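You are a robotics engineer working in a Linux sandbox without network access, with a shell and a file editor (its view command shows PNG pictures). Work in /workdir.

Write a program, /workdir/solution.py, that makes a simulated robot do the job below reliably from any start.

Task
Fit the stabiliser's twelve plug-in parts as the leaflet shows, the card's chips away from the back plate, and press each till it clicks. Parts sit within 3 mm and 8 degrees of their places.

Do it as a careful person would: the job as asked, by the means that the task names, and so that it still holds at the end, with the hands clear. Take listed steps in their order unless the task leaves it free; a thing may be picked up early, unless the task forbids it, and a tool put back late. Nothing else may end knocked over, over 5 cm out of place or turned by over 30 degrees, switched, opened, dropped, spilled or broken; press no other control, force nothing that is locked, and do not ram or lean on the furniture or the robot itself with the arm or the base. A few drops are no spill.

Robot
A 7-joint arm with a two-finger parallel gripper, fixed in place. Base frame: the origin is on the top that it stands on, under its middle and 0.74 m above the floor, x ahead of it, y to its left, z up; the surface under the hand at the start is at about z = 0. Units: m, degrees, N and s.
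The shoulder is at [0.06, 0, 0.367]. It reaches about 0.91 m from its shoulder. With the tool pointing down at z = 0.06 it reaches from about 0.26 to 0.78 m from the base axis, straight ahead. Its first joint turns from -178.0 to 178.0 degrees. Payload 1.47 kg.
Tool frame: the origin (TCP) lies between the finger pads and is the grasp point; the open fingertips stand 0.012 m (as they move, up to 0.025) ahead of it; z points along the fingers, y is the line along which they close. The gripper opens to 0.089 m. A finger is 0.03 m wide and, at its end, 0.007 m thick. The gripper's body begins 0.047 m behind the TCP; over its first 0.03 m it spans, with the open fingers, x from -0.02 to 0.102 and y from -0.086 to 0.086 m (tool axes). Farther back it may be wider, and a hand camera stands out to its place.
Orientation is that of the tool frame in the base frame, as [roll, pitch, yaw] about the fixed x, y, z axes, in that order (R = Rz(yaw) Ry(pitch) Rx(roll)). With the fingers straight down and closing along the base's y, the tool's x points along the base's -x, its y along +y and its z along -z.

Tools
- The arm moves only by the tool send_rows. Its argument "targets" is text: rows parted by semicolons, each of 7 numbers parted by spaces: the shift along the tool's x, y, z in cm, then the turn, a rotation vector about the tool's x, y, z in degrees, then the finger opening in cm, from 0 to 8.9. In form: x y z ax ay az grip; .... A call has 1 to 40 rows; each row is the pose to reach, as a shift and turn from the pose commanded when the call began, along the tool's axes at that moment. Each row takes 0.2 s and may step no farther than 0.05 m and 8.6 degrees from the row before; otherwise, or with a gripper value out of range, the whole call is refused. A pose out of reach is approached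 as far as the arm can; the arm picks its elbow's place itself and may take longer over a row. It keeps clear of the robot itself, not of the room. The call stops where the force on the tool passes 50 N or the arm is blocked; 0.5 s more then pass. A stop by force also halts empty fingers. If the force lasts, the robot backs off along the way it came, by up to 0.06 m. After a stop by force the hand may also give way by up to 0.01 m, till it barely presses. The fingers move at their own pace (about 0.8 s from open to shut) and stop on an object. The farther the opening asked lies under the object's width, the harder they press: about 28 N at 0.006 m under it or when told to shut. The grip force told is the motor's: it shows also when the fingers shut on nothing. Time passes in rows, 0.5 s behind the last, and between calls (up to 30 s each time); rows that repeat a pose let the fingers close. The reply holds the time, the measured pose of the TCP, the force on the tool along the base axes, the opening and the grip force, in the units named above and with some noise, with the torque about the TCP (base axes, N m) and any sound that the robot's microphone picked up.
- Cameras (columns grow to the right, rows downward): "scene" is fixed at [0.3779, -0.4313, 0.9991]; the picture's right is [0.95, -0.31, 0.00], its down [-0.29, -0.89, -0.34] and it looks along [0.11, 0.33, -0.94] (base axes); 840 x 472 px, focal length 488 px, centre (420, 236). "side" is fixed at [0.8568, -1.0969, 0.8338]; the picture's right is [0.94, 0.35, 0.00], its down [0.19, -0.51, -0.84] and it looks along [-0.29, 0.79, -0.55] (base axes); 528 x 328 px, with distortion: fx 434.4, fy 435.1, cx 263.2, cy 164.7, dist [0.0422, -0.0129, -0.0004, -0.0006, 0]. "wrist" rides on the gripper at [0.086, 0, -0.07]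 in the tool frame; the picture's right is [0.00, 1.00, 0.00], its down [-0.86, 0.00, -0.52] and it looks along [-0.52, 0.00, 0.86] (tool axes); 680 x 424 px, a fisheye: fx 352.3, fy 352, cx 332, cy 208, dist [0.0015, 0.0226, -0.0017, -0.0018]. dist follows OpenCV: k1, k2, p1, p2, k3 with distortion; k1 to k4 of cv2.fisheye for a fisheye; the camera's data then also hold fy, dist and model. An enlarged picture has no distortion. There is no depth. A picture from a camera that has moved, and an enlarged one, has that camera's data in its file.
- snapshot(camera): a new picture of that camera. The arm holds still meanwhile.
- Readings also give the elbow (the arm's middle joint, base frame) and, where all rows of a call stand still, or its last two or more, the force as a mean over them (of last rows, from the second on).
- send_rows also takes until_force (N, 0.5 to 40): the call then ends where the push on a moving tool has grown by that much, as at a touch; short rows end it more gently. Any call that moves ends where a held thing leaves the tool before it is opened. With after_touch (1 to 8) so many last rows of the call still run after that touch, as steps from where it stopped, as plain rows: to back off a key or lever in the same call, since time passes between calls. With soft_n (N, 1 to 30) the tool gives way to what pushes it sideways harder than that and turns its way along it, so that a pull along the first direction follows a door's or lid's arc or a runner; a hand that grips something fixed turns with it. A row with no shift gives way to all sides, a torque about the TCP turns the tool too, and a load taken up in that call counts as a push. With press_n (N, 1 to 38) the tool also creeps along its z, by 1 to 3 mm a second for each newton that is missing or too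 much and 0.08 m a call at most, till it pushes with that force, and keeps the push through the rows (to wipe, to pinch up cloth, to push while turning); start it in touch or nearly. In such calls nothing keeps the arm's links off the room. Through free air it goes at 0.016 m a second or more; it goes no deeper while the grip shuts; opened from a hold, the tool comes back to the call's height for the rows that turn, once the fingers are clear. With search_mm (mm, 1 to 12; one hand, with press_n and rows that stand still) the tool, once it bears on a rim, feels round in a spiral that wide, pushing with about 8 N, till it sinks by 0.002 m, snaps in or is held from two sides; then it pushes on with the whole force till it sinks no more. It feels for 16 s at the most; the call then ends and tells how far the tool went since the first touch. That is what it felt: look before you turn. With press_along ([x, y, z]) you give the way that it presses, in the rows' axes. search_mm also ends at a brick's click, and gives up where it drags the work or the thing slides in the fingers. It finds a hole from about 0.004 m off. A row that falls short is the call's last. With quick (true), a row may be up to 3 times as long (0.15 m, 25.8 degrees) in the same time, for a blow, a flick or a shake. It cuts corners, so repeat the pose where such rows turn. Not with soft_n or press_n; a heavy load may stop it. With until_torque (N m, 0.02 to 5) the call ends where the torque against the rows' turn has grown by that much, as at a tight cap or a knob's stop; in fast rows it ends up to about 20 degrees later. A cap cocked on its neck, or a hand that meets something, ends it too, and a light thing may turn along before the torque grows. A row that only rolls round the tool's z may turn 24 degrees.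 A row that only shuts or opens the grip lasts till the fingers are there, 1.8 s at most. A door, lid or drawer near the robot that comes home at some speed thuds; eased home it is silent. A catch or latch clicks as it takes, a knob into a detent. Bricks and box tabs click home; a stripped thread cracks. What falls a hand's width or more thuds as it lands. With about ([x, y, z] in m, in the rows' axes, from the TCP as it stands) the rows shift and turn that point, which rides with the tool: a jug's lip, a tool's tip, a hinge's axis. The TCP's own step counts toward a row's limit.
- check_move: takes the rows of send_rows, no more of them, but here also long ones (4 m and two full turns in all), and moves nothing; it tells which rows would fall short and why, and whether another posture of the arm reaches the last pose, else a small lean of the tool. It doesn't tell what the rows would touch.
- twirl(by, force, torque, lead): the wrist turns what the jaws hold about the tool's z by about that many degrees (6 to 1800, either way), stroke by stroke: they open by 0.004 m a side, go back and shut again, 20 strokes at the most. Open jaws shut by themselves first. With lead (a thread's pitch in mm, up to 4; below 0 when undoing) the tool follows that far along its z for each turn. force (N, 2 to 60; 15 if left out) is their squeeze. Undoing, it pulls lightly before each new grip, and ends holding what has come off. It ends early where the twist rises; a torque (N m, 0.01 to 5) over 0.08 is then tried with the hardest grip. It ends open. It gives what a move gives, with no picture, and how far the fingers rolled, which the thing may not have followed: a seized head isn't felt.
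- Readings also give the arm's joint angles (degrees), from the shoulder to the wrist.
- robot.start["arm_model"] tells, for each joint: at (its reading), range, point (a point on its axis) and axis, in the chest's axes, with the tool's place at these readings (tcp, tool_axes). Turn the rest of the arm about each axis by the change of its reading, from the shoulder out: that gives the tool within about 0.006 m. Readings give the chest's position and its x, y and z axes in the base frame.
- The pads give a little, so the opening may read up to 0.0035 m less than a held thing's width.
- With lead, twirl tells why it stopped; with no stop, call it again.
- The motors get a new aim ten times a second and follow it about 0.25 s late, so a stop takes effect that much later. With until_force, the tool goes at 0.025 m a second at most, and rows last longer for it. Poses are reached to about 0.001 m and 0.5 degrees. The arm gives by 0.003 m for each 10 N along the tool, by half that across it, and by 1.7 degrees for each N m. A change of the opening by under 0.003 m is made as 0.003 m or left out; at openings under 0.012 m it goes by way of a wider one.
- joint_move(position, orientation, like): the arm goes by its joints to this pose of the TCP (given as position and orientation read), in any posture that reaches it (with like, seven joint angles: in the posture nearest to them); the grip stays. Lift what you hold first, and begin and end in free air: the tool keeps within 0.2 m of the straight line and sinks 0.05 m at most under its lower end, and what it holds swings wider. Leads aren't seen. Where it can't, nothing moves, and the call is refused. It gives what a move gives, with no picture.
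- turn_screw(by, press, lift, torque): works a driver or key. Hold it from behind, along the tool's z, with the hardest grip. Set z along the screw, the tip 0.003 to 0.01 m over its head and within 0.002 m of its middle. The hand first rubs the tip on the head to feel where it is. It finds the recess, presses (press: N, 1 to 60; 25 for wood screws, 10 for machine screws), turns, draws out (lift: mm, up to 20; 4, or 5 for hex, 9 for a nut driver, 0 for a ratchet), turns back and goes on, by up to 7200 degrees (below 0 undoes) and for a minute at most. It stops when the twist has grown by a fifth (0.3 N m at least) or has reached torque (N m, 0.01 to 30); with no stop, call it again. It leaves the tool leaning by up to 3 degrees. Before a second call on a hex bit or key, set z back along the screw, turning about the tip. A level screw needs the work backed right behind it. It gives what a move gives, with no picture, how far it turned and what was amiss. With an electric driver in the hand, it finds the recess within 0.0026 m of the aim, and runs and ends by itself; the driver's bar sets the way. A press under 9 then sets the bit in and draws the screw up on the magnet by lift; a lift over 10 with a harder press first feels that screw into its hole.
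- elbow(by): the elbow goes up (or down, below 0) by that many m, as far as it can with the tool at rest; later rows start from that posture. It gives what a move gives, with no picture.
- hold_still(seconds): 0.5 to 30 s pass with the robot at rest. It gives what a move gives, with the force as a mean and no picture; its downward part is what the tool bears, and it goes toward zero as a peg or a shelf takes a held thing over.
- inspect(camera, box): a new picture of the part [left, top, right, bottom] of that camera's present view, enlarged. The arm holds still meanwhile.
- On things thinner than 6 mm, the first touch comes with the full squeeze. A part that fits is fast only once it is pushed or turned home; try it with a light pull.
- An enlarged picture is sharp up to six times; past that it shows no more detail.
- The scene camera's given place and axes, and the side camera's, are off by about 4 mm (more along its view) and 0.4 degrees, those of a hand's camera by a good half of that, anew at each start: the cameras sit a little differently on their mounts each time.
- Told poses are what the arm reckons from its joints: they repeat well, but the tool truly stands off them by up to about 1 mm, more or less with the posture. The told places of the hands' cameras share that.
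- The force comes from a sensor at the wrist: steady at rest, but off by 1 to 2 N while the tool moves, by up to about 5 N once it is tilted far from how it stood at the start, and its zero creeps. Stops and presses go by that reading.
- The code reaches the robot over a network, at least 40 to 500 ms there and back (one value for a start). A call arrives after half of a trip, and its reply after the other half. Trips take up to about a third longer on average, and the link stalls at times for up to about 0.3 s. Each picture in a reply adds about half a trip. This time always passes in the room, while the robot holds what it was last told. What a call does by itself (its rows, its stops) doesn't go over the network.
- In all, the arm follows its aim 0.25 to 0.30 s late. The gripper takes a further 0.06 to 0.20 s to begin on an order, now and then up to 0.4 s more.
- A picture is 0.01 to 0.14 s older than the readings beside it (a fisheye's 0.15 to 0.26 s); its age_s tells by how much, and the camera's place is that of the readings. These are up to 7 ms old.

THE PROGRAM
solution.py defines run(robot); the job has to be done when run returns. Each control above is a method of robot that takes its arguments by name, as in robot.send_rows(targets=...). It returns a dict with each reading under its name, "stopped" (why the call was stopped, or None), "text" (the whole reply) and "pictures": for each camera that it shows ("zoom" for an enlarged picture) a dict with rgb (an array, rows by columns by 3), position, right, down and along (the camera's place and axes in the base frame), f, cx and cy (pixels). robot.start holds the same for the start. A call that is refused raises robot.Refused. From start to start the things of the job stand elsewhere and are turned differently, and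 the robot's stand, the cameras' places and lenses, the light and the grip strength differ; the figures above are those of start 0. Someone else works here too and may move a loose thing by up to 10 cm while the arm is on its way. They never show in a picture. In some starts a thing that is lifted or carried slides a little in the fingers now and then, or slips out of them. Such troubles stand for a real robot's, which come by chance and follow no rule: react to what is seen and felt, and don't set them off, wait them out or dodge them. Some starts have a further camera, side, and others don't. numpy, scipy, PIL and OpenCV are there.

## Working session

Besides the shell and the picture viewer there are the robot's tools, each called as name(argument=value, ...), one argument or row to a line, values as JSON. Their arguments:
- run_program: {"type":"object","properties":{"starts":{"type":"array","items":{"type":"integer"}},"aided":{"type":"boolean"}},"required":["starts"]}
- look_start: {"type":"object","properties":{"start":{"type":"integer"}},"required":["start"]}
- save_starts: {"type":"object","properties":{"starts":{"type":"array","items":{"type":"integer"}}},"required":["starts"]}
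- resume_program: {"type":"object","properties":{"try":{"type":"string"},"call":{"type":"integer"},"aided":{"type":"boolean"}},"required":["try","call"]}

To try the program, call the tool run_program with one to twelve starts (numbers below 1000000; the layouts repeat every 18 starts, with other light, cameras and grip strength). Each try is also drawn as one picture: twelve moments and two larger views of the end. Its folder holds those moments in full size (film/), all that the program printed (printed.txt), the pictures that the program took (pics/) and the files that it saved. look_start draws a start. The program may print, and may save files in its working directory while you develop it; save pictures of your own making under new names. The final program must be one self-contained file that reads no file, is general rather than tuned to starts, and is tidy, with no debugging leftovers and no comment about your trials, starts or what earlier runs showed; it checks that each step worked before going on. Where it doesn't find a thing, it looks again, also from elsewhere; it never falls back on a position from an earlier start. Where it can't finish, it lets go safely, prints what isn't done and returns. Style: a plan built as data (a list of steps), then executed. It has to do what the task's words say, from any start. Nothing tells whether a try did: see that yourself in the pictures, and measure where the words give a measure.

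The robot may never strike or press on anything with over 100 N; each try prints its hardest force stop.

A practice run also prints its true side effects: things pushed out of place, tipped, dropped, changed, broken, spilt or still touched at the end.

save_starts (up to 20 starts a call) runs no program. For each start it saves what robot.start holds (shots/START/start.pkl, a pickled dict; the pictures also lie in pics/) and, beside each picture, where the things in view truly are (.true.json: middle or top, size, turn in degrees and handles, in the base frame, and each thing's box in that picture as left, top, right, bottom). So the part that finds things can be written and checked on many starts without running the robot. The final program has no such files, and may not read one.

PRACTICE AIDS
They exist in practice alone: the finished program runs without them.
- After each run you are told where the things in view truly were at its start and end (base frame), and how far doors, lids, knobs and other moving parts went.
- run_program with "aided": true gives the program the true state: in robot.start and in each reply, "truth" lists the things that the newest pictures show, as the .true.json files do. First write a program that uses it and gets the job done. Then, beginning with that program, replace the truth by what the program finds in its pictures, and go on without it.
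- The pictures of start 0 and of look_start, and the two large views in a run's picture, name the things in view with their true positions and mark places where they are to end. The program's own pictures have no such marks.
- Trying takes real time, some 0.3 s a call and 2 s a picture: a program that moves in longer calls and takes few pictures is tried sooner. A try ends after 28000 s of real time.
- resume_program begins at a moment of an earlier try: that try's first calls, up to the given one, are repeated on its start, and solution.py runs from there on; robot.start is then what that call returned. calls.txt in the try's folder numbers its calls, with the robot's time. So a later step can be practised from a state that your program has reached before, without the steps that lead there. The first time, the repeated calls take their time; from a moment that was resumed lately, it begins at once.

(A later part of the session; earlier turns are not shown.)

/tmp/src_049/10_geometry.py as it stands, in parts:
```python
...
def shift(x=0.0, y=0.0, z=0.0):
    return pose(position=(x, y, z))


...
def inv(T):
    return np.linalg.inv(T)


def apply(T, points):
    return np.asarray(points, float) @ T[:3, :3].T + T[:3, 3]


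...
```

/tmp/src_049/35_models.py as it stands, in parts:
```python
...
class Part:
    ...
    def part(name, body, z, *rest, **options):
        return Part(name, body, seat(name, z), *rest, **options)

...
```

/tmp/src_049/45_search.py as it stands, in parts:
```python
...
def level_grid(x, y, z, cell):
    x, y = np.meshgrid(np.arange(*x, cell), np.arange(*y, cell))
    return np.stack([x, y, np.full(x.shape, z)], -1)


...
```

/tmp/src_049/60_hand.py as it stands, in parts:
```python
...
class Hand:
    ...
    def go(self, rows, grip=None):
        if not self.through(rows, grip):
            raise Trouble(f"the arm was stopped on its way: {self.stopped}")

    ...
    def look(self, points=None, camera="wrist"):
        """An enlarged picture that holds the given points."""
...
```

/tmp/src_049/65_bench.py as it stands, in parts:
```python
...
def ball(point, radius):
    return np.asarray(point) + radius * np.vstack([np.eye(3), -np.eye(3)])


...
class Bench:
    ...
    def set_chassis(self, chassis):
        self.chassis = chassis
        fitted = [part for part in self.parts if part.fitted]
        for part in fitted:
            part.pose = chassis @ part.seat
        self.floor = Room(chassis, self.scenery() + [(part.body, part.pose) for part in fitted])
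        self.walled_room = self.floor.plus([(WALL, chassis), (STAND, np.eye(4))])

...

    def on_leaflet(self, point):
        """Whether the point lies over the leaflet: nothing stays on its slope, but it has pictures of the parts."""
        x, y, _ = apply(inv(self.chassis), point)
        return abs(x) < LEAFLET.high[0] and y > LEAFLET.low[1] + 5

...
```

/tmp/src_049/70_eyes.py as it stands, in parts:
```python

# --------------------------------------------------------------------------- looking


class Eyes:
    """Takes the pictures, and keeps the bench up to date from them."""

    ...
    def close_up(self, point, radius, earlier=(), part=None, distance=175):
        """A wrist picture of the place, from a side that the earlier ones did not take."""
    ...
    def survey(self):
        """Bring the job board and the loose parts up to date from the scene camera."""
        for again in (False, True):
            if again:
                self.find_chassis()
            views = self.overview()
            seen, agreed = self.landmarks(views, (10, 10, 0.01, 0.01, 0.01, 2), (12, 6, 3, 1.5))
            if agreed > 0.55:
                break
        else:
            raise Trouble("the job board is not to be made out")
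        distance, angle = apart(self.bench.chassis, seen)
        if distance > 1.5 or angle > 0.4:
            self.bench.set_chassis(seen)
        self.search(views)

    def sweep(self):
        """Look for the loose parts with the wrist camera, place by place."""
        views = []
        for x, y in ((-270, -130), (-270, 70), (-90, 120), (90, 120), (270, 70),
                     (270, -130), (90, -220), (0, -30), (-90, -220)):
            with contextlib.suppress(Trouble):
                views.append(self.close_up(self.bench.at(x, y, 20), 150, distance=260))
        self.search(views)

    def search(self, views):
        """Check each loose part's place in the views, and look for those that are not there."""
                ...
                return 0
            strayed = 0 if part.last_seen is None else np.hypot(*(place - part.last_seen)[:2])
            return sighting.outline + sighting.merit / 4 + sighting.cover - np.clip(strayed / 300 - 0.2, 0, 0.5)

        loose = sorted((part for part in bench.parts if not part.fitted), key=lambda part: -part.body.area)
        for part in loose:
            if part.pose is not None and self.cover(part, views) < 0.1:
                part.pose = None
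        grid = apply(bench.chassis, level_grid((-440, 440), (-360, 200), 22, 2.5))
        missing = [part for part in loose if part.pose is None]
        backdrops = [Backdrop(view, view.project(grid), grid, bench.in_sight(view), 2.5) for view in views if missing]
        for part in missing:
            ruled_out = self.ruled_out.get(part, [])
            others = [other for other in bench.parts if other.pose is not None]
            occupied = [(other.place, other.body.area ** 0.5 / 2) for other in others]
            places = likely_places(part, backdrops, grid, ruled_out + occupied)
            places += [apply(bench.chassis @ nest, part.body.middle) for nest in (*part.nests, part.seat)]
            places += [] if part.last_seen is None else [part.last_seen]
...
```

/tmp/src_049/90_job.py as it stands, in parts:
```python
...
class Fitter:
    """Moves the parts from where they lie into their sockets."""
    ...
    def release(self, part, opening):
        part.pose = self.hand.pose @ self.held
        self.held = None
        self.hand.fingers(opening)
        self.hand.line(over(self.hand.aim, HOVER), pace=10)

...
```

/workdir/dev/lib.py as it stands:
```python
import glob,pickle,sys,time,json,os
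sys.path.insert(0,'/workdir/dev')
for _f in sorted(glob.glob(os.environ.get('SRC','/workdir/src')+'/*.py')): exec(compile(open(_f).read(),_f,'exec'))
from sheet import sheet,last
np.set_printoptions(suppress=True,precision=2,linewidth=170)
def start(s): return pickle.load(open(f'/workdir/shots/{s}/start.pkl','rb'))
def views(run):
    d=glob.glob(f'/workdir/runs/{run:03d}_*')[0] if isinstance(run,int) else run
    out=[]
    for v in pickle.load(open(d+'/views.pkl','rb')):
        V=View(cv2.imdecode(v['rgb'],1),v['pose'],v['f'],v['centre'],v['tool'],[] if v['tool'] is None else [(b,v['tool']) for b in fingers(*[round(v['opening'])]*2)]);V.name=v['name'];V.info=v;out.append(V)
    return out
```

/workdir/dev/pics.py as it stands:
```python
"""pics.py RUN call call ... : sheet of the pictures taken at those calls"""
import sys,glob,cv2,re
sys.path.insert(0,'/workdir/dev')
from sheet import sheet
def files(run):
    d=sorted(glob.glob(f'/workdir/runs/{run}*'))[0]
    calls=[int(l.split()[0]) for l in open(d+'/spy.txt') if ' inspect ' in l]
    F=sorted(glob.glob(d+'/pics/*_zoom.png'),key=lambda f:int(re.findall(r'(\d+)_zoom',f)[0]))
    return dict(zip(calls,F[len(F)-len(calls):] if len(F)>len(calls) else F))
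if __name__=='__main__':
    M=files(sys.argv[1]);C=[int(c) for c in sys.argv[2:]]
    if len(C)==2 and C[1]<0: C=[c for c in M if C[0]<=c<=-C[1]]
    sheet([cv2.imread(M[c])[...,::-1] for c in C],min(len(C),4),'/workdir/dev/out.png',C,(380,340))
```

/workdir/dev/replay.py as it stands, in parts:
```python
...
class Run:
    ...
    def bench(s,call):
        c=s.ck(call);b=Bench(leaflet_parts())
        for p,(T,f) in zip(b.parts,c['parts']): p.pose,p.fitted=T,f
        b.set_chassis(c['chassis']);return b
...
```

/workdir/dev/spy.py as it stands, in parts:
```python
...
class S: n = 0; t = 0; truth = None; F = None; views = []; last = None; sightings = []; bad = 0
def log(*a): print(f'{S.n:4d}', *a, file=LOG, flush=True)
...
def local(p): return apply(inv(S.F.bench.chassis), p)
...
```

View /workdir/dev/out.png

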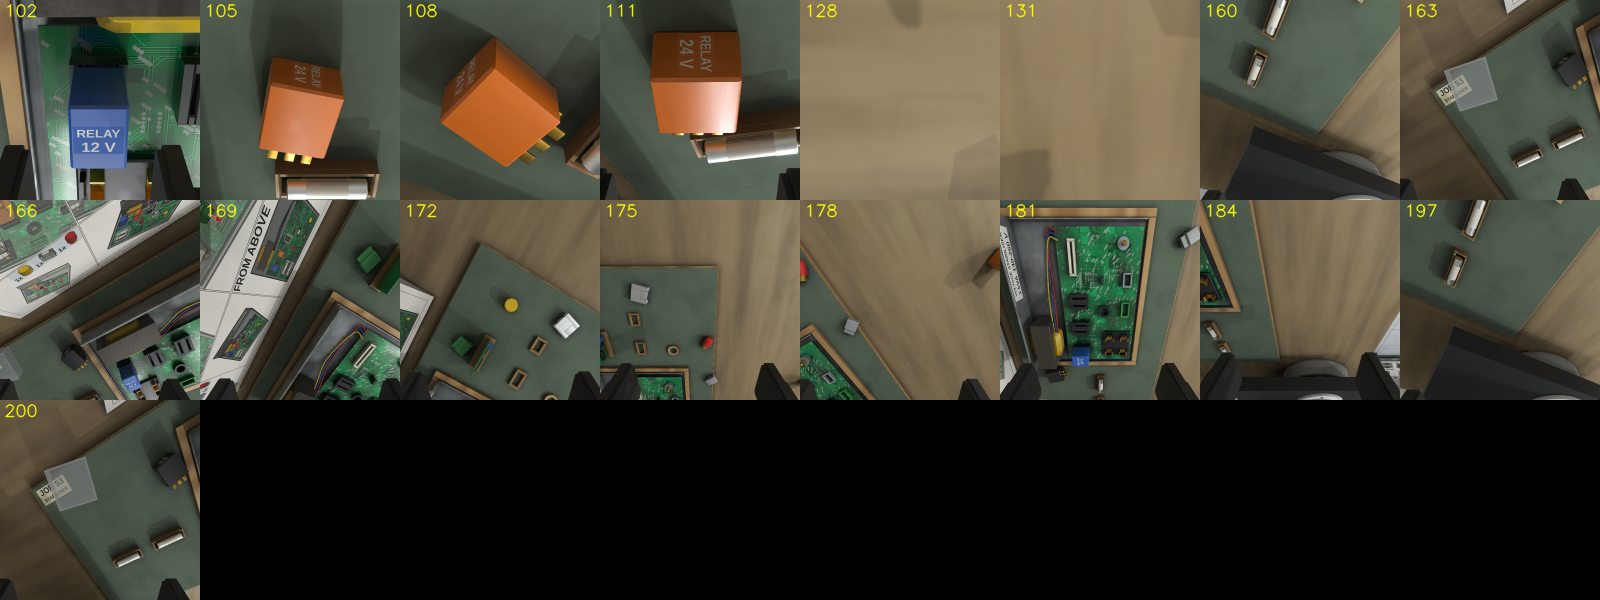

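```bash
cd /workdir && cp -r src /tmp/src_051 && python3 - <<'EOF'
import re
def sub(path, old, new):
    s = open(path).read()
    assert s.count(old) == 1, (path, old, s.count(old))
    open(path, 'w').write(s.replace(old, new))

E = 'src/70_eyes.py'
sub(E, '''# --------------------------------------------------------------------------- looking

''', '''# --------------------------------------------------------------------------- looking

STRAY = 150     # how far round its last place a lost part is looked for, wherever that is

''')
sub(E, '''            self.bench.set_chassis(seen)
        self.search(views)

    def sweep(self):
        """Look for the loose parts with the wrist camera, place by place."""
        views = []
        for x, y in''', '''            self.bench.set_chassis(seen)
        for place in self.bench.last_places():
            with contextlib.suppress(Trouble):
                views.append(self.hand.look(ball(place, STRAY), "scene"))
        self.search(views)

    def sweep(self):
        """Look for the loose parts with the wrist camera, place by place."""
        views = []
        for place in self.bench.last_places() * 2:      # from two sides, as the fingers hide some of it
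            with contextlib.suppress(Trouble):
                views.append(self.close_up(place, STRAY, views, distance=260))
        for x, y in''')
sub(E, '''        grid = apply(bench.chassis, level_grid((-440, 440), (-360, 200), 22, 2.5))
''', '''        bounds = np.vstack([(-440, -360, 0), (440, 200, 0),
                            *(ball(apply(inv(bench.chassis), place), STRAY) for place in bench.last_places())])
        grid = apply(bench.chassis, level_grid(*zip(bounds.min(0)[:2], bounds.max(0)[:2]), 22, 2.5))
''')
B = 'src/65_bench.py'
sub(B, '''    def on_leaflet(self, point):''', '''    def last_places(self):
        """The places on the bench where loose parts were last seen from close by, or let go."""
        return [np.array([*part.last_seen[:2], 20]) for part in self.parts
                if not part.fitted and part.last_seen is not None]

    def on_leaflet(self, point):''')
J = 'src/90_job.py'
sub(J, '''        part.pose = self.hand.pose @ self.held
        self.held = None
''', '''        part.pose = self.hand.pose @ self.held
        part.last_seen, self.held = part.place, None
''')
EOF
diff -r /tmp/src_051 src; cat dev/mk.sh; cat dev/show.sh; sed -n 1,80p dev/spy.py; cat dev/drop3.py | head -60
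```

```text
diff -r /tmp/src_051/65_bench.py src/65_bench.py
69a70,74
>     def last_places(self):
>         """The places on the bench where loose parts were last seen from close by, or let go."""
>         return [np.array([*part.last_seen[:2], 20]) for part in self.parts
>                 if not part.fitted and part.last_seen is not None]
> 
diff -r /tmp/src_051/70_eyes.py src/70_eyes.py
4a5,6
> STRAY = 150     # how far round its last place a lost part is looked for, wherever that is
> 
136a139,141
>         for place in self.bench.last_places():
>             with contextlib.suppress(Trouble):
>                 views.append(self.hand.look(ball(place, STRAY), "scene"))
141a147,149
>         for place in self.bench.last_places() * 2:      # from two sides, as the fingers hide some of it
>             with contextlib.suppress(Trouble):
>                 views.append(self.close_up(place, STRAY, views, distance=260))
167c175,177
<         grid = apply(bench.chassis, level_grid((-440, 440), (-360, 200), 22, 2.5))
---
>         bounds = np.vstack([(-440, -360, 0), (440, 200, 0),
>                             *(ball(apply(inv(bench.chassis), place), STRAY) for place in bench.last_places())])
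>         grid = apply(bench.chassis, level_grid(*zip(bounds.min(0)[:2], bounds.max(0)[:2]), 22, 2.5))
diff -r /tmp/src_051/90_job.py src/90_job.py
106c106
<         self.held = None
---
>         part.last_seen, self.held = part.place, None
#!/bin/bash
# mk.sh [run_dir call [steps]] : spied build, optionally resuming from a checkpoint
cd /workdir
cat src/*.py dev/spy.py > solution.py
if [ -n "$1" ]; then echo "RESUME='/workdir/runs/$1/ck$2.pkl'; STEPS=${3:-99}" >> solution.py; ls runs/$1/ck$2.pkl; else echo "RESUME=None; STEPS=99" >> solution.py; fi
[ -n "$EXTRA" ] && cat $EXTRA >> solution.py
python3 -c "import ast;ast.parse(open('solution.py').read())"
#!/bin/bash
# show.sh RUN... : the logs' essentials, one line per part
for r in "$@"; do for d in /workdir/runs/$r*; do echo "== $(basename $d)"; python3 - $d/log.txt <<'P'
import sys,re
line='';name=None
for l in open(sys.argv[1]):
    l=l.rstrip();n=l[:4].strip();t=l[5:]
    m=re.match(r'([A-Z ]+) real (\d+)',t)
    if m:
        if m.group(1)!=name: print(line);name=m.group(1);line=f'{n} {name.lower()}:'
        if name=='END': line+=' '+m.group(2)
    elif t.startswith(' move'): line+=' '+t.split()[1][:2].upper()+t.split()[3]
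    elif t.startswith('   *'): line+=' snap' if 'snap' in t else ' ['+t[t.index(' w=')+3:].strip()+']' if 'stopped' in t or 'left' in t else ' p'
    elif t.startswith(' nudge'): line+=f' ({n} NUDGE)'
    elif t.startswith(' press home'): line+=' tip'
    elif t.startswith((' flip',' glide')): line+=' F' if 'flip ok' in t else f' ({n} {t[:13].strip()})'
    elif t.startswith('SAID Not done'): pass
    elif t.startswith('SAID'): line+=f' <{n} {t[5:].split(": ")[-1]}>'
    elif 'False' in t: line+=f' ({n} {t.split()[0]} no)'
    elif t.startswith((' survey',' sweep')): line+=' '+t.replace('; missing []','').strip()
    elif t.startswith('REFUSED'): line+=f' ({n} refused)'
    elif t.startswith(' swing'): line+=f' ({n} swing off)'
    elif t.startswith(' in hand'):
        v=[float(x) for g in re.findall(r'\[([^\]]*)\]',t) for x in g.split()]
        if max(map(abs,v))>2: line+=f' ({n}{t})'
    elif 'Error' in l or 'limit' in l: line+=' !! '+l
print(line)
P
done; done

# ---- development only: logging and checkpoints around the real program
import pickle, time, traceback, os
LIMIT = 3
LOG = open('log.txt', 'w'); CALLS = open('spy.txt', 'w')
np.set_printoptions(suppress=True, precision=1, linewidth=200)
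class S: n = 0; t = 0; truth = None; F = None; views = []; last = None; sightings = []; bad = 0
def log(*a): print(f'{S.n:4d}', *a, file=LOG, flush=True)
class Spy:
    def __init__(self, robot): self._r = robot; self.start = robot.start; self.Refused = robot.Refused
    def __getattr__(self, name):
        def call(**k):
            S.n += 1
            if S.bad > LIMIT or time.time() - S.t > 3000: raise RuntimeError('dev limit')
            try: r = getattr(self._r, name)(**k)
            except self.Refused as e: log('REFUSED', name, e); raise
            if 'truth' in r: S.truth = r['truth']
            S.last = r
            if 'position' not in r: print(S.n, name, k, file=CALLS, flush=True); return r
            o = {a: b for a, b in k.items() if a not in ('targets', 'press_along', 'position', 'orientation', 'like')}
            line = f"{name} {k['targets'].count(';')+1 if 'targets' in k else ''} {o} t={r.get('time_s')} p={np.array(r['position'])*1000} F={r['wrist_force']} w={r['width']*1000:.1f}/{r['grip_force']} {r.get('heard','')} {str(r['stopped'] or '').split('; the comm')[0]} {r.get('the tool went since the first touch','')}"
            print(S.n, line, 'q=%s' % np.round(r['joint angles']).astype(int), file=CALLS, flush=True)
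            if 'heard' in r or 'press_n' in k or (r['stopped'] and 'until_force' not in k): log('   *', line[line.index(' F='):].replace('stopped in row 8: it sank and bears again, or is held from two sides', 'sank'))
            return r
        return call
def spy(cls, name, after=None, before=None):
    f = getattr(cls, name)
    def g(self, *a, **k):
        b = before(self, *a, **k) if before else None
        r = f(self, *a, **k)
        if after: after(self, r, b, *a, **k)
        return r
    setattr(cls, name, g)
def true_place(part, near):
    if not S.truth: return ''
    c = [np.array(t['centre']) * 1000 for t in S.truth if t['name'] == part.name or 'cartr' in t['name'] and part.name.endswith('fuse')]
    return 'truth-est %s' % (min(c, key=lambda p: np.linalg.norm(p - near)) - near) if c else ''
def local(p): return apply(inv(S.F.bench.chassis), p)
_refine = refine
def refine(*a, **k):
    S.sighting = _refine(*a, **k); S.sightings.append(S.sighting); return S.sighting
_identify = identify
def identify(part, views, near, bench):
    s = _identify(part, views, near, bench)
    if views[0].tool is not None: S.ident = getattr(S, 'ident', []) + ['%.2f/%.2f/%.2f' % (s.outline, s.merit, s.cover)]
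    return s
def checkpoint(F, part):
    h = F.hand
    pickle.dump(dict(n=S.n, err=h.camera_error, gains=h.gains, told=h.told_mount, arm=h.arm.__dict__, aim=h.aim, grip=h.grip, chassis=F.bench.chassis,
                     lenses={k: {a: (b if a != 'rgb' else np.zeros(b.shape[:2] + (0,))) for a, b in v.items()} for k, v in h.lenses.items()},
                     parts=[(p.pose, p.fitted) for p in F.bench.parts]), open(f'ck{S.n}.pkl', 'wb'))
def _study(self, r, b, part, *a):
    S.bad += not r
    log(' study', r, S.ident, 'at', local(part.place), 'up', (part.pose[2, :3] * 10).round().astype(int), true_place(part, part.place)); S.ident = []
S.ident = []
spy(Eyes, 'locate', before=lambda self, part: (checkpoint(S.F, part), log(part.name.upper(), 'real %d' % (time.time() - S.t)), setattr(S, 'ident', [])))
spy(Eyes, 'study', _study)
spy(Eyes, 'survey', lambda self, r, b: log(' survey; missing', [p.name for p in self.bench.parts if p.pose is None]))
spy(Eyes, 'sweep', lambda self, r, b: log(' sweep; missing', [p.name for p in self.bench.parts if p.pose is None]))
def _lean(T): return round(np.degrees(np.arccos(np.clip(-T[2, 2], -1, 1))) * np.sign(T[2, 0] + 1e-3))
spy(Planner, 'nudge', lambda self, r, b, p: log(' nudge', local(apply(r[0], [0, 0, tip(0)])), r[1] @ S.F.bench.chassis[:3, :3]))
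spy(Planner, 'next_move', lambda self, m, b, p: m and log(' move', m.kind, 'cost %.1f' % m.cost, 'w', m.width, round(m.take_opening - m.width), round(m.leave_opening - m.width),
    'lean', _lean(p.pose @ m.spin @ m.grasp), _lean(m.target @ m.grasp), 'tip', apply(m.grasp, [0, 0, tip(m.width)])))
spy(Eyes, 'glance', lambda self, r, b, p: log(' glance %.2f' % S.sighting.outline, p.place - b), lambda self, p: p.place)
spy(Fitter, 'pick', lambda self, r, b, p, m: log(' picked %.1f %.0fN' % (self.hand.opening, self.hand.squeeze)))
def _in_hand(self, r, b, p, held):
    m = p.body.middle
    log(' in hand', apply(r, m) - apply(held, m), true_place(p, apply(self.hand.pose @ r, m)))
spy(Hand, 'swing', lambda self, r, b, t, j, *a: log(' swing', r, b.round(), '->', self.joints.round()) if not r or np.abs(j - self.joints).max() > 10 else None, lambda self, *a: self.joints)
def _glide(self, target, q, *a):
    flips = np.abs(q[:, 5]).min() < 12 and np.abs(q[:, 4]).max() > 25
    try: _g(self, target, q, *a)
    except FellShort: log(' glide short', flips, q[0].round(), '->', q[-1].round(), self.joints.round()); raise
    if flips: log(' flip', 'ok' if np.abs(q[-1] - self.joints).max() < 40 else 'astray', q[0].round(), '->', q[-1].round(), self.joints.round())
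_g = Hand.glide; Hand.glide = _glide
spy(Eyes, 'in_hand', _in_hand, lambda *a: len(S.sightings))
spy(Eyes, 'socket', lambda self, r, b, p, held: log(' socket', untwist(inv(self.bench.chassis) @ r)))
spy(Eyes, 'seated', lambda self, r, b, p, **k: log(' seated', r, '%.2f' % S.sighting.outline, untwist(inv(p.pose) @ S.sighting.pose), true_place(p, p.place)))
spy(Fitter, 'release', before=lambda self, p, o: log(' release; off seat' if np.linalg.norm(local((self.hand.pose @ self.held)[:3, 3]) - p.seat[:3, 3]) < 30 else ' release; at',
    local((self.hand.pose @ self.held)[:3, 3]) - p.seat[:3, 3], self.hand.force))

# practice harness: let go of one part again and again inside the board
LIMIT = 12
class Again(Exception): pass
_insert = Fitter.insert
S.drops = 0
def insert(self, p, move):
    hand = self.hand
    if not hasattr(S, 'rng'): S.rng = np.random.default_rng(SALT)
    if p.name == WHO and S.drops < COUNT:
        S.drops += 1
        spin = pose((inv(self.bench.chassis @ p.seat) @ move.target)[:3, :3])
        at = p.seat[:2, 3] + S.rng.uniform(-1, 1, 2) * [25, 16] + [5, -24]
        T = self.bench.chassis @ shift(at[0], at[1], 0) @ spin
        pts = apply(T, cloud(p.body, 4)); T = shift(z=14 - self.bench.room().headroom(pts, 12).min()) @ T
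        log(' DROP', local(T[:3, 3]))
        self.carry(p, T); self.held = None; p.pose = None; p.last_seen = T[:3, 3]
        hand.fingers(hand.opening + 12); S.bad = 0; self.let_go(p)
        raise Again()
    _insert(self, p, move)
Fitter.insert = insert
_fit = Fitter.fit
def fit_(self, p):
    while True:
        try: return _fit(self, p)
        except Again: self.planner.last_move = None
Fitter.fit = fit_
_line = Hand.line
def line_(self, target, grip=None, pace=25.0, **o):
    if pace == 2 and o.get('until_force') == 5: log('   drag begins F', self.force, 'tip', local(apply(self.pose, [0, 0, tip(0)])))
    r = _line(self, target, grip, pace, **o)
    if pace == 2 and o.get('until_force') == 5: log('   drag ends F', self.force, 'tip', local(apply(self.pose, [0, 0, tip(0)])), r)
    return r
Hand.line = line_
_confirm = Fitter.confirm
def confirm_(self, p):
    _confirm(self, p)
    if p.name == WHO and not hasattr(S, 'popped'): S.popped = True; self.hand.pops.append(self.bench.at(-10, -55, 60))
Fitter.confirm = confirm_
```

```bash
cd /workdir && cat > dev/astray.py <<'EOF'

# practice harness: a part set down on the table really lies 100 mm from where the program thinks
LIMIT = 14
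S.puts = 0
_put_down = Fitter.put_down
def put_down_(self, p, target, opening):
    if not hasattr(S, 'rng'): S.rng = np.random.default_rng(int(abs(self.bench.chassis[0, 3] * 1000)) % 9973)
    if local(target[:3, 3])[1] > -200 or S.puts >= 4: return _put_down(self, p, target, opening)
    a = np.radians(S.rng.uniform(-160, -20)); d = self.bench.chassis[:3, :3] @ np.array([np.cos(a), np.sin(a), 0]) * 100
    if not 400 < np.linalg.norm(target[:3, 3] + d) < 600: return _put_down(self, p, target, opening)
    S.puts += 1; S.bad = 0
    _put_down(self, p, shift(*d) @ target, opening)
    log('SAID astray: ASTRAY', local(p.place).round(), 'blind' if S.puts % 2 == 0 else '')
    p.pose = shift(*-d) @ p.pose; p.last_seen = p.place
    S.blind = S.puts % 2 == 0
Fitter.put_down = put_down_
_survey = Eyes.survey
def survey_(self):
    if not getattr(S, 'blind', False): _survey(self)
Eyes.survey = survey_
_locate = Eyes.locate
def locate_(self, p):
    _locate(self, p); S.blind = False
Eyes.locate = locate_
EOF
EXTRA=dev/astray.py dev/mk.sh; sed -n 80,140p dev/spy.py
```

```text
    local((self.hand.pose @ self.held)[:3, 3]) - p.seat[:3, 3], self.hand.force))
spy(Fitter, 'confirm', lambda *a: setattr(S, 'bad', 0))
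spy(Fitter, 'press_home', before=lambda self, p: log(' press home'))
_print = print
def print(*a, **k):
    if 'file' not in k: log('SAID', *a); S.bad += 1
    _print(*a, **k)
_init = Fitter.__init__
def init(self, robot, parts):
    if RESUME:
        c = pickle.load(open(RESUME, 'rb')); robot.start = dict(robot.start, pictures=c['lenses']); S.n = c['n']
    _init(self, robot, parts); S.F = self
    if RESUME:
        h = self.hand; h.camera_error, h.gains, h.told_mount, h.aim, h.grip = c['err'], c['gains'], c['told'], c['aim'], c['grip']; h.arm.__dict__.update(c['arm'])
        for p, (T, f) in zip(parts, c['parts']): p.pose, p.fitted = T, f
        self.bench.set_chassis(c['chassis'])
Fitter.__init__ = init
ONLY = None
def lenient(action):
    def f():
        try: action()
        except RuntimeError as e:
            if time.time() - S.t > 3000: raise
            log('GAVE UP'); S.bad = 0; S.F.let_go(action.args[0])
    return f
_plan = make_plan
def make_plan(fitter, parts):
    plan = _plan(fitter, parts)
    if ONLY: plan = plan[:2] + [plan[2 + i] for i in ONLY] + plan[14:]
    if RESUME: plan = [s for s in plan[2:] if not any(p.fitted and p.name in s[0] for p in parts)]
    if ONLY: plan = [(n, lenient(a)) for n, a in plan]
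    return plan[:STEPS]
_run = run
def run(robot):
    S.t = time.time(); import signal; signal.alarm(3100)
    try: _run(Spy(robot))
    except Exception as e: log(traceback.format_exc() if 'dev limit' not in str(e) else e); _print(traceback.format_exc()[-200:])
    log('END real %d' % (time.time() - S.t))
```

run_program(
  starts=[246,245,249,252],
  aided=true,
)

```text
start 246: the program ran to its end; ended at 1156 s after 708 calls; force stops 0; side effects: none; picture: runs/052_start246/film.png
truly, at the start (base frame, m): blue relay middle [0.251, 0.161, 0.022], turned 95.0 degrees; orange relay middle [0.171, 0.28, 0.022], turned -176.0 degrees; black relay middle [0.289, 0.334, 0.022], turned -71.0 degrees; cartridge fuse middle [0.255, 0.24, 0.023], turned 0.0 degrees; cartridge fuse middle [0.185, 0.24, 0.023], turned 0.0 degrees; fuse cover middle [0.169, 0.386, 0.023], turned -13.0 degrees; control card middle [0.63, 0.326, 0.034], turned 0.0 degrees; green link block middle [0.626, 0.361, 0.018], turned -16.0 degrees; grey link block middle [0.537, 0.115, 0.018], turned 35.0 degrees; pilot lamp middle [0.633, 0.123, 0.019], turned 93.0 degrees; heat sink middle [0.729, 0.241, 0.016], turned -16.0 degrees; trimmer cap middle [0.714, 0.328, 0.019], turned -176.0 degrees; stabiliser leaflet middle [0.457, 0.53, 0.133], turned 0.0 degrees; stabiliser chassis middle [0.44, 0.272, 0.036], turned 0.0 degrees; stabiliser job board middle [0.44, 0.26, 0.011], turned 0.0 degrees
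truly, at the end (base frame, m): blue relay middle [0.355, 0.277, 0.045], turned 0.0 degrees; orange relay middle [0.402, 0.277, 0.045], turned 0.0 degrees; black relay middle [0.449, 0.276, 0.045], turned 0.0 degrees; cartridge fuse middle [0.368, 0.225, 0.036], turned 180.0 degrees; cartridge fuse middle [0.368, 0.199, 0.037], turned 180.0 degrees; fuse cover middle [0.368, 0.212, 0.035], turned -90.0 degrees; control card middle [0.512, 0.279, 0.046], turned 0.0 degrees; green link block middle [0.435, 0.2, 0.035], turned 0.0 degrees; grey link block middle [0.482, 0.2, 0.035], turned 180.0 degrees; pilot lamp middle [0.432, 0.235, 0.036], turned -172.0 degrees; heat sink middle [0.482, 0.24, 0.036], turned 0.0 degrees; trimmer cap middle [0.53, 0.21, 0.041], turned 171.0 degrees
black relay: the arm does not reach there
All twelve parts are fitted.

start 245: the program ran to its end; ended at 1337 s after 770 calls; force stops 0; side effects: none; picture: runs/052_start245/film.png
truly, at the start (base frame, m): blue relay middle [0.41, 0.126, 0.022], turned 99.0 degrees; orange relay middle [0.39, 0.165, 0.022], turned -16.0 degrees; black relay middle [0.476, 0.114, 0.022], turned 64.0 degrees; cartridge fuse middle [0.385, 0.025, 0.023], turned -45.0 degrees; cartridge fuse middle [0.336, 0.074, 0.023], turned -45.0 degrees; fuse cover middle [0.331, -0.023, 0.023], turned -45.0 degrees; control card middle [0.712, -0.179, 0.034], turned -45.0 degrees; green link block middle [0.673, -0.197, 0.018], turned 37.0 degrees; grey link block middle [0.72, -0.229, 0.018], turned 126.0 degrees; pilot lamp middle [0.563, -0.321, 0.019], turned -100.0 degrees; heat sink middle [0.504, -0.256, 0.016], turned -14.0 degrees; trimmer cap middle [0.609, -0.309, 0.019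], turned -116.0 degrees; stabiliser chassis middle [0.539, -0.083, 0.036], turned -45.0 degrees; stabiliser job board middle [0.53, -0.092, 0.011], turned -45.0 degrees
truly, at the end (base frame, m): blue relay middle [0.481, -0.021, 0.045], turned 135.0 degrees; orange relay middle [0.515, -0.054, 0.045], turned 135.0 degrees; black relay middle [0.547, -0.087, 0.045], turned 135.0 degrees; cartridge fuse middle [0.454, -0.066, 0.036], turned -45.0 degrees; cartridge fuse middle [0.436, -0.084, 0.036], turned -45.0 degrees; fuse cover middle [0.445, -0.075, 0.035], turned 45.0 degrees; control card middle [0.594, -0.13, 0.046], turned -45.0 degrees; green link block middle [0.484, -0.131, 0.035], turned -47.0 degrees; grey link block middle [0.517, -0.164, 0.035], turned -45.0 degrees; pilot lamp middle [0.507, -0.104, 0.036], turned 176.0 degrees; heat sink middle [0.545, -0.136, 0.036], turned -45.0 degrees; trimmer cap middle [0.558, -0.191, 0.041], turned -110.0 degrees
All twelve parts are fitted.

start 249: the program ran to its end; ended at 1567 s after 764 calls; force stops 0; side effects: none; picture: runs/052_start249/film.png
truly, at the start (base frame, m): blue relay middle [0.219, 0.386, 0.022], turned 105.0 degrees; orange relay middle [0.257, 0.442, 0.022], turned 52.0 degrees; black relay middle [0.319, 0.446, 0.022], turned 45.0 degrees; cartridge fuse middle [0.305, 0.29, 0.023], turned 0.0 degrees; cartridge fuse middle [0.235, 0.29, 0.023], turned 0.0 degrees; fuse cover middle [0.322, 0.204, 0.023], turned 0.0 degrees; control card middle [0.68, 0.376, 0.034], turned 0.0 degrees; green link block middle [0.698, 0.452, 0.018], turned 140.0 degrees; grey link block middle [0.646, 0.128, 0.012], turned 37.0 degrees; pilot lamp middle [0.382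, 0.198, 0.019], turned 174.0 degrees; heat sink middle [0.592, 0.195, 0.016], turned -176.0 degrees; trimmer cap middle [0.65, 0.217, 0.019], turned -46.0 degrees; stabiliser leaflet middle [0.49, 0.58, 0.133], turned 0.0 degrees
truly, at the end (base frame, m): blue relay middle [0.405, 0.326, 0.045], turned -179.0 degrees; orange relay middle [0.452, 0.326, 0.045], turned 0.0 degrees; black relay middle [0.499, 0.326, 0.045], turned -179.0 degrees; cartridge fuse middle [0.419, 0.275, 0.036], turned 0.0 degrees; cartridge fuse middle [0.418, 0.249, 0.036], turned 0.0 degrees; fuse cover middle [0.418, 0.262, 0.035], turned 90.0 degrees; control card middle [0.562, 0.329, 0.046], turned 0.0 degrees; green link block middle [0.485, 0.25, 0.035], turned 180.0 degrees; grey link block middle [0.532, 0.25, 0.035], turned 180.0 degrees; pilot lamp middle [0.482, 0.285, 0.036], turned -145.0 degrees; heat sink middle [0.532, 0.29, 0.036], turned 0.0 degrees; trimmer cap middle [0.58, 0.26, 0.041], turned 40.0 degrees
All twelve parts are fitted.

start 252: the program ran to its end; ended at 524 s after 316 calls; force stops 0; side effects: none; picture: runs/052_start252/film.png
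truly, at the start (base frame, m): blue relay middle [0.442, 0.187, 0.022], turned 33.0 degrees; orange relay middle [0.343, -0.02, 0.022], turned 61.0 degrees; black relay middle [0.486, 0.152, 0.022], turned 28.0 degrees; cartridge fuse middle [0.385, 0.025, 0.023], turned -45.0 degrees; cartridge fuse middle [0.336, 0.074, 0.023], turned -45.0 degrees; fuse cover middle [0.318, -0.09, 0.023], turned 93.0 degrees; control card middle [0.712, -0.179, 0.034], turned -45.0 degrees; green link block middle [0.645, -0.004, 0.018], turned -33.0 degrees; grey link block middle [0.683, -0.289, 0.018], turned -125.0 degrees; pilot lamp middle [0.565, -0.273, 0.019], turned -105.0 degrees; heat sink middle [0.511, -0.232, 0.016], turned 57.0 degrees; trimmer cap middle [0.771, -0.23, 0.019], turned 14.0 degrees; stabiliser chassis middle [0.539, -0.083, 0.036], turned -45.0 degrees; stabiliser leaflet middle [0.721, 0.099, 0.133], turned -45.0 degrees; stabiliser job board middle [0.53, -0.092, 0.011], turned -45.0 degrees
truly, at the end (base frame, m): blue relay middle [0.481, -0.021, 0.045], turned 135.0 degrees; orange relay middle [0.515, -0.054, 0.045], turned 135.0 degrees; black relay middle [0.291, -0.309, 0.019], turned 144.0 degrees; cartridge fuse middle [0.385, 0.025, 0.023], turned -45.0 degrees; cartridge fuse middle [0.336, 0.074, 0.023], turned -45.0 degrees; fuse cover middle [0.318, -0.09, 0.023], turned 93.0 degrees; control card middle [0.712, -0.179, 0.034], turned -45.0 degrees; green link block middle [0.645, -0.004, 0.018], turned -33.0 degrees; grey link block middle [0.683, -0.289, 0.018], turned -125.0 degrees; pilot lamp middle [0.566, -0.277, 0.019], turned -82.0 degrees; heat sink middle [0.511, -0.232, 0.016], turned 57.0 degrees; trimmer cap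 middle [0.771, -0.23, 0.019], turned 14.0 degrees; stabiliser chassis middle [0.539, -0.083, 0.036], turned -45.0 degrees; stabiliser job board middle [0.53, -0.092, 0.011], turned -45.0 degrees
black relay: it slipped out of the fingers
black relay: the camera cannot get there
black relay: the camera cannot get there
black relay: the camera cannot get there
black relay: the camera cannot get there
black relay: the camera cannot get there
Could not fit the black relay: the camera cannot get there.
Not done: fit the black relay; fit the rear fuse; fit the front fuse; fit the fuse cover; fit the control card; fit the green link block; fit the grey link block; fit the trimmer cap; fit the heat sink; fit the pilot lamp; check the finished board; take the hand clear
```

```bash
cd /workdir && dev/show.sh 052; tail -40 runs/052_start252/log.txt | cut -c1-220; grep -n -B12 -A8 "does not reach" runs/052_start246/log.txt | cut -c1-220
```

```text
== 052_start245
 F F survey
43 blue relay: UP7.7 <72 ASTRAY [  55. -389.   19.]> (78 study no) survey SE0.2 snap
118 orange relay: UP6.3 (135 flip astray) <142 ASTRAY [ 133. -326.   18.] blind> F (149 study no) sweep SE0.2 snap
214 black relay: UP9.8 <235 ASTRAY [ -26. -366.   19.]> (241 study no) survey SE0.3 p p snap p
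287 rear fuse: SE5.0 p snap p
320 front fuse: SE5.8 p snap p
352 fuse cover: (354 swing off) SE1.6 p p snap p
386 control card: SE1.3 p snap p
417 green link block: LY14.3 <440 ASTRAY [  42. -390.    6.] blind> (446 study no) sweep UP8.5 SE0.2 p p p snap p p
536 grey link block: LY14.7 UP8.5 SE0.1 p snap p
616 trimmer cap: SE1.3 p snap p
649 heat sink: UP9.7 SE1.0 p p snap p p
706 pilot lamp: UP9.1 F SE1.0 p snap p <770 All twelve parts are fitted.>
770 end: 1118
== 052_start246
 survey
41 blue relay: UP7.5 (50 swing no) (60 flip astray) (62 refused) (63 swing no) (69 flip astray) SE0.2 snap
101 orange relay: UP6.3 (117 flip astray) <124 ASTRAY [  48. -390.   19.]> F (131 study no) survey SE0.2 snap
172 black relay: UP11.9 <188 the arm does not reach there> <194 ASTRAY [ -27. -364.   10.]> (200 study no) survey UP6.3 F <233 ASTRAY [ 122. -347.   18.] blind> F (240 study no) sweep SE0.2 p p p snap p p
308 rear fuse: SE5.3 p snap p
345 front fuse: SE7.7 p p snap p
377 fuse cover: SE0.6 p snap p
411 control card: SE1.3 p snap p
442 green link block: UP11.6 SE0.2 snap
500 grey link block: UP8.2 SE0.1 p snap p
558 trimmer cap: SE2.2 p snap p
591 heat sink: UP10.3 SE0.9 p snap p
645 pilot lamp: UP10.4 SE1.1 p snap p <708 All twelve parts are fitted.>
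708 end: 1009
== 052_start249
 F F survey
43 blue relay: UP6.4 (52 flip astray) F <71 ASTRAY [ -32. -345.   18.]> (78 study no) survey SE0.3 snap
121 orange relay: UP6.2 F <142 ASTRAY [  90. -294.   18.] blind> F (148 study no) (159 swing off) sweep SE0.2 p p p p snap p
220 black relay: LY11.5 <241 ASTRAY [ -18. -348.   10.]> (248 study no) survey UP6.4 F <277 ASTRAY [  20. -347.   18.] blind> F (284 study no) sweep SE0.2 snap
351 rear fuse: SE4.7 snap
379 front fuse: SE4.9 p snap p
406 fuse cover: SE0.8 p snap p
434 control card: SE1.8 p snap p
466 green link block: LY16.0 UP8.6 SE0.2 p snap p
547 grey link block: LY18.4 (554 flip astray) F UP7.9 F F SE0.1 p snap p
621 trimmer cap: SE1.3 snap
649 heat sink: UP13.2 F F SE0.8 p snap p
704 pilot lamp: UP8.6 SE1.0 p snap p <764 All twelve parts are fitted.>
764 end: 1222
== 052_start252
 F F survey
45 blue relay: UP6.5 <69 ASTRAY [  59. -349.   21.]> (76 study no) survey SE0.2 snap
120 orange relay: UP6.8 <143 ASTRAY [  80. -342.   18.] blind> (150 study no) sweep SE0.2 p snap p p
215 black relay: UP8.5 [0.0/22.5  stopped in row 19: the held thing left the tool] <232 it slipped out of the fingers> survey UP6.4 F F <265 ASTRAY [ -13. -334.   19.] blind> (271 study no) sweep <305 the camera cannot get there> <307 the camera cannot get there> <309 the camera cannot get there> <311 the camera cannot get there> <313 the camera cannot get there> <315 the camera cannot get there.>
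316 end: 449
 202  in hand [ 0.1 -0.2  0.1] truth-est [ 0.8 -0.7  0.1]
 203  socket [-0.5 -1.  -0.   0.  -0.  -0. ]
 208    *  F=[0.2, 0.6, 8.7] w=20.7/27.7   
 209    *  F=[2.0, 1.3, 9.6] w=20.7/27.5 snap  
 210    *  F=[5.6, 0.6, -2.7] w=20.7/28.3   
 211    *  F=[2.1, -0.7, 2.4] w=20.7/27.8   
 211  release; off seat [-0.2 -0.6 -0.3] [ 2.1 -0.7  2.4]
 215  seated True 0.94 [-0.4 -1.4 -1.  -0.2 -0.2 -0.5] truth-est [ 0.  -1.  -0.2]
 215 BLACK RELAY real 329
 222  study True ['0.95/1.10/0.83', '0.79/0.93/0.85'] at [-203.7  126.7   21.5] up [-10   0   0] truth-est [ 0.4  0.5 -0. ]
 222  move upright cost 8.5 w 28 16 16 lean 50 -40 tip [-11.1   0.   17.1]
 225  glance 0.97 [ 0.7  1.6 -0.1]
 230  picked 27.9 28N
 232    *  F=[-1.3, -2.5, 2.0] w=0.0/22.5  stopped in row 19: the held thing left the tool 
 232 SAID black relay: it slipped out of the fingers
 234 BLACK RELAY real 356
 245  survey; missing []
 251  study True ['0.93/1.08/0.79', '0.89/1.02/0.82'] at [  49.5 -219.9   10.6] up [-10   0   0] truth-est [-0.3 -0.8  0.5]
 251  move upright cost 6.4 w 28 16 16 lean 60 -30 tip [-5.4  0.  15.9]
 252  flip ok [-46.  24.   5. 124.  14.  43.  37.] -> [-73.  57.   0. 132. -74. -62. -10.] [-87.  58.  12. 132. -78. -52. -14.]
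 254  glance 0.87 [-0.6 -1.6 -0.1]
 259  picked 27.9 28N
 260  flip ok [-86.  61.  11. 131. -75. -52. -17.] -> [-49.  38.  -0. 113.  -7.  60.  -7.] [-73.  41.  26. 112. -26.  64.   6.]
 263  release; at [ -22.  -338.1  -26.2] [-1.  -2.1  1.7]
 265 SAID astray: ASTRAY [ -13. -334.   19.] blind
 265 BLACK RELAY real 395
 271  study False ['0.09/0.17/-1.00', '0.10/0.18/-1.00'] at [  40.3 -249.7   18.8] up [ 0  0 10] truth-est [-98.7 -22.3   0.3]
 305  sweep; missing []
 305 SAID black relay: the camera cannot get there
 307 BLACK RELAY real 445
 307 SAID black relay: the camera cannot get there
 309 BLACK RELAY real 446
 309 SAID black relay: the camera cannot get there
 311 BLACK RELAY real 447
 311 SAID black relay: the camera cannot get there
 313 BLACK RELAY real 448
 313 SAID black relay: the camera cannot get there
 315 SAID Could not fit the black relay: the camera cannot get there.
 315 SAID Not done: fit the black relay; fit the rear fuse; fit the front fuse; fit the fuse cover; fit the control card; fit the green link block; fit the grey link block; fit the trimmer cap; fit the heat sink; fit the
 316 END real 449
37- 149  glance 0.93 [-0.1 -0.  -0.4]
38- 156  picked 20.9 28N
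39- 164  in hand [-0. -0.  0.] truth-est [-1.1  0.1  0.2]
40- 165  socket [-0.3  0.3 -0.2  0.  -0.   0. ]
41- 168    *  F=[-1.0, -0.3, 0.9] w=20.9/27.8 snap sank [-0.0001, 0.0, -0.0059]
42- 168  release; off seat [-0.4  0.4 -0.5] [-1.  -0.3  0.9]
43- 172  seated True 0.94 [-0.2  0.4 -0.5 -0.  -0.2 -0.3] truth-est [-1.2  0.3  0.2]
44- 172 BLACK RELAY real 285
45- 178  study True ['0.95/1.07/0.95', '0.86/0.98/0.91'] at [-151.4   62.6   22. ] up [-10   0   0] truth-est [-0.9 -0.9  0.5]
46- 178  move upright cost 11.9 w 28 16 16 lean -15 68 tip [-6.8  0.  20.2]
47- 181  glance 0.83 [-0.2 -0.5 -0.4]
48- 188  picked 28.1 28N
49: 188 SAID black relay: the arm does not reach there
50- 192  release; at [ -42.2 -385.6  -15.7] [-1.  -0.3  0.8]
51- 194 SAID astray: ASTRAY [ -27. -364.   10.] 
52- 194 BLACK RELAY real 314
53- 200  study False ['0.06/0.08/-1.00', '0.07/0.14/-1.00'] at [  40.2 -289.9   10.2] up [-10   0   0] truth-est [-68.4 -72.8   0.8]
54- 210  survey; missing []
55- 216  study True ['0.96/1.11/0.90', '0.94/1.08/0.88'] at [ -27.4 -364.    10.7] up [-10   0   0] truth-est [-0.5  1.1  0.5]
56- 216  move upright cost 6.3 w 28 16 16 lean -30 60 tip [ 0.   0.  22.5]
57- 220  glance 0.93 [-0.1 -0.5 -0.6]
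```

View /workdir/runs/052_start252/film.png

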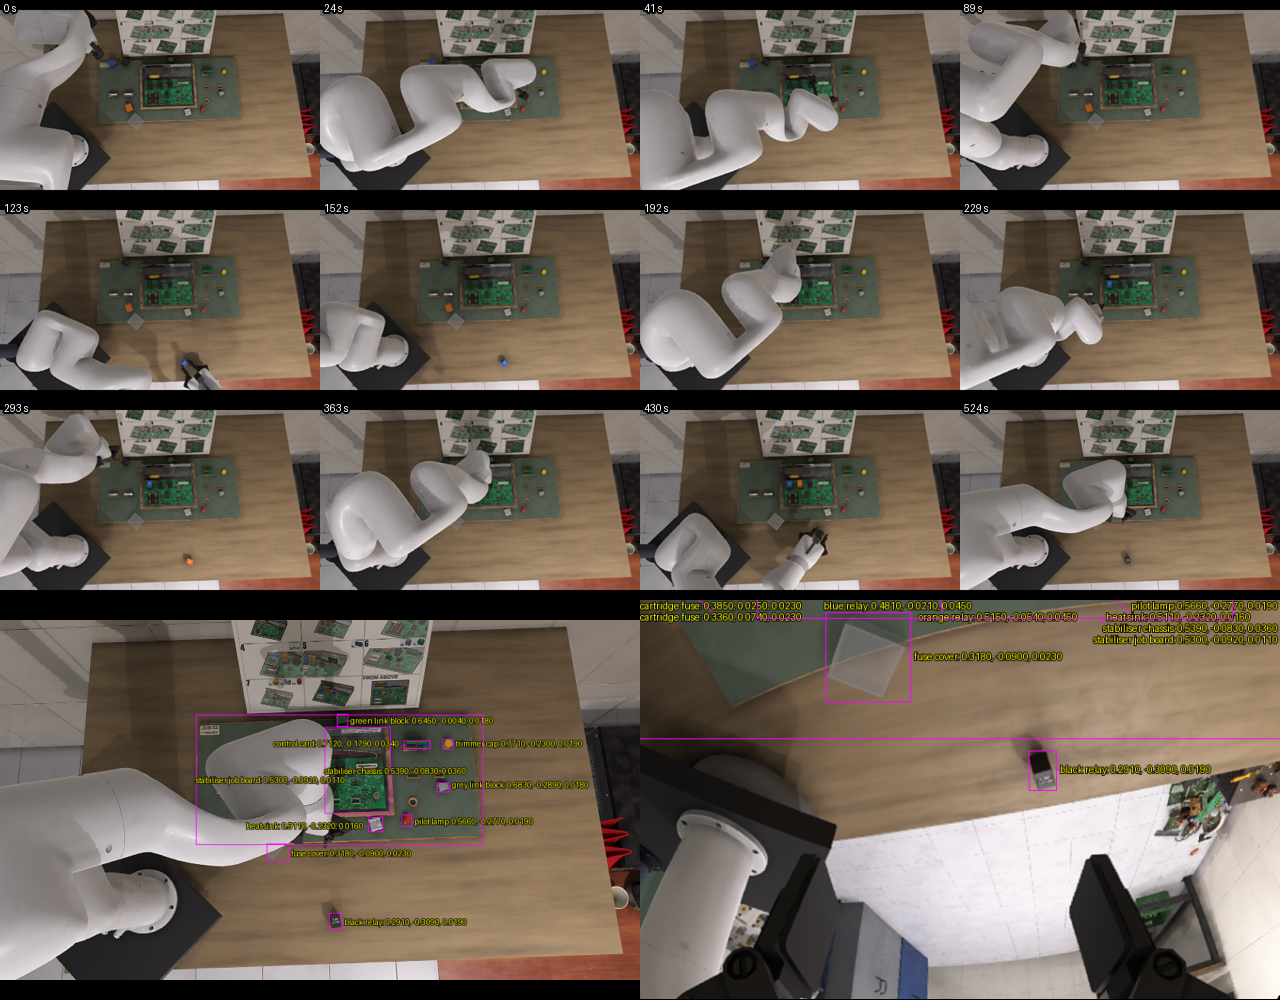

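```bash
cd /workdir && cat dev/replay.py; sed -n 1,40p dev/r3.py; ls runs/052_start252/*.pkl
```

```text
from lib import *
from pics import files
import re
class Run:
    def __init__(s,run):
        s.d=sorted(glob.glob(f'/workdir/runs/{run}*'))[0];s.M=files(run)
        s.cks=sorted(int(re.findall(r'ck(\d+)',f)[0]) for f in glob.glob(s.d+'/ck*.pkl'))
        s.lines={int(l.split()[0]):l for l in open(s.d+'/spy.txt')}
    def ck(s,call):
        c=[k for k in s.cks if k<call];return pickle.load(open(f'{s.d}/ck{c[-1] if c else s.cks[0]}.pkl','rb'))
    def bench(s,call):
        c=s.ck(call);b=Bench(leaflet_parts())
        for p,(T,f) in zip(b.parts,c['parts']): p.pose,p.fitted=T,f
        b.set_chassis(c['chassis']);return b
    def arm(s):
        a=object.__new__(Arm);a.__dict__.update(s.ck(0)['arm']);return a
    def view(s,call):
        c=s.ck(call);f=s.M[call];j=json.load(open(f[:-3]+'json'));cam='wrist' if 'wrist' in s.lines[call] else 'scene'
        told=camera_pose(j);v=View(balanced(cv2.imread(f)[...,::-1],c['gains'][cam]),told@c['err'][cam],j['f'],np.array([j['cx'],j['cy']]))
        if cam=='wrist':
            k=call
            while ' w=' not in s.lines.get(k,' w=89/'): k-=1
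            w=round(float(re.findall(r' w=([-\d.]+)/',s.lines.get(k,' w=89/'))[0]))
            v.tool=told@inv(c["told"]);k2=call
            while " p=[" not in s.lines[k2]: k2-=1
            v.tool[:3,3]=[float(x) for x in re.findall(r" p=\[([^\]]*)\]",s.lines[k2])[0].split()];v.pose=v.tool@c["told"]@c["err"]["wrist"];v.robot=[(b,v.tool) for b in fingers(w,w)]
        return v
def overlay(v,body,T,things=()):
    im=np.clip(v.rgb,0,255).astype('u1').copy();e=visible_edges(v,body,T,things,.5)
    for p,k in zip(e.pixels,e.kinds): cv2.circle(im,tuple(map(int,p)),1,((255,0,255),(0,255,255),(255,255,0))[k],-1)
    return im
def part_of(b,name): return [p for p in b.parts if p.name==name][0]
"""all logged close-ups (also failed) of white parts on the circuit board, or with a weak outline"""
from replay import *
np.set_printoptions(suppress=True,precision=1,linewidth=200)
out=[]
for d in sorted(glob.glob('/workdir/runs/0[34]*')):
    if not os.path.exists(d+'/spy.txt') or not glob.glob(d+'/ck*') or os.path.basename(d)<'030': continue
    R=None;cur=None
    for l in open(d+'/log.txt'):
        m=re.match(r' *(\d+) ([A-Z ]+) real',l)
        if m: cur=m.group(2).lower();c0=int(m.group(1))
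        if ' survey' in l or ' sweep' in l: c0=int(l.split()[0])
        if cur and ' study ' in l:
            c1=int(l.split()[0]);g=[np.array(x.split(),float) for x in re.findall(r'\[([-\d. ]*)\]',l)]
            was=re.findall(r"'([^']*)'",l)
            if not was or len(g)<2: continue
            onb=abs(g[0][0])<115 and -95<g[0][1]<40
            if onb and cur in('heat sink','rear fuse','front fuse') or ('True' in l and float(was[-1].split('/')[0])<0.6):
                out.append((os.path.basename(d),c0,c1,cur,g,was[-1],'True' in l))
print(len(out),flush=True)
for run,c0,c1,cur,g,was,ok in out:
    try:
        R=Run(run);b=R.bench(c1);p=part_of(b,cur);p.pose=None;near=apply(b.chassis,g[0])
        C=[c for c in R.M if c0<c<=c1 and 'wrist' in R.lines[c]][:2];V=[R.view(c) for c in C];t=time.time()
        s=identify(p,V,near+[1,-1,0],b)
    except Exception as e: print(run,c1,'ERR',repr(e)[:60]);continue
    print(run,C,cur,ok,'%.2f/%.2f/%.2f'%(s.outline,s.merit,s.cover),(s.pose[2,:3]*10).round().astype(int),g[1].astype(int),'d',apply(s.pose,p.body.middle)-near,'truth',g[2] if len(g)>2 else '','%.0fs'%(time.time()-t),flush=True)
runs/052_start252/ck120.pkl
runs/052_start252/ck143.pkl
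runs/052_start252/ck215.pkl
runs/052_start252/ck234.pkl
runs/052_start252/ck265.pkl
runs/052_start252/ck307.pkl
runs/052_start252/ck309.pkl
runs/052_start252/ck311.pkl
runs/052_start252/ck313.pkl
runs/052_start252/ck45.pkl
runs/052_start252/ck69.pkl
```

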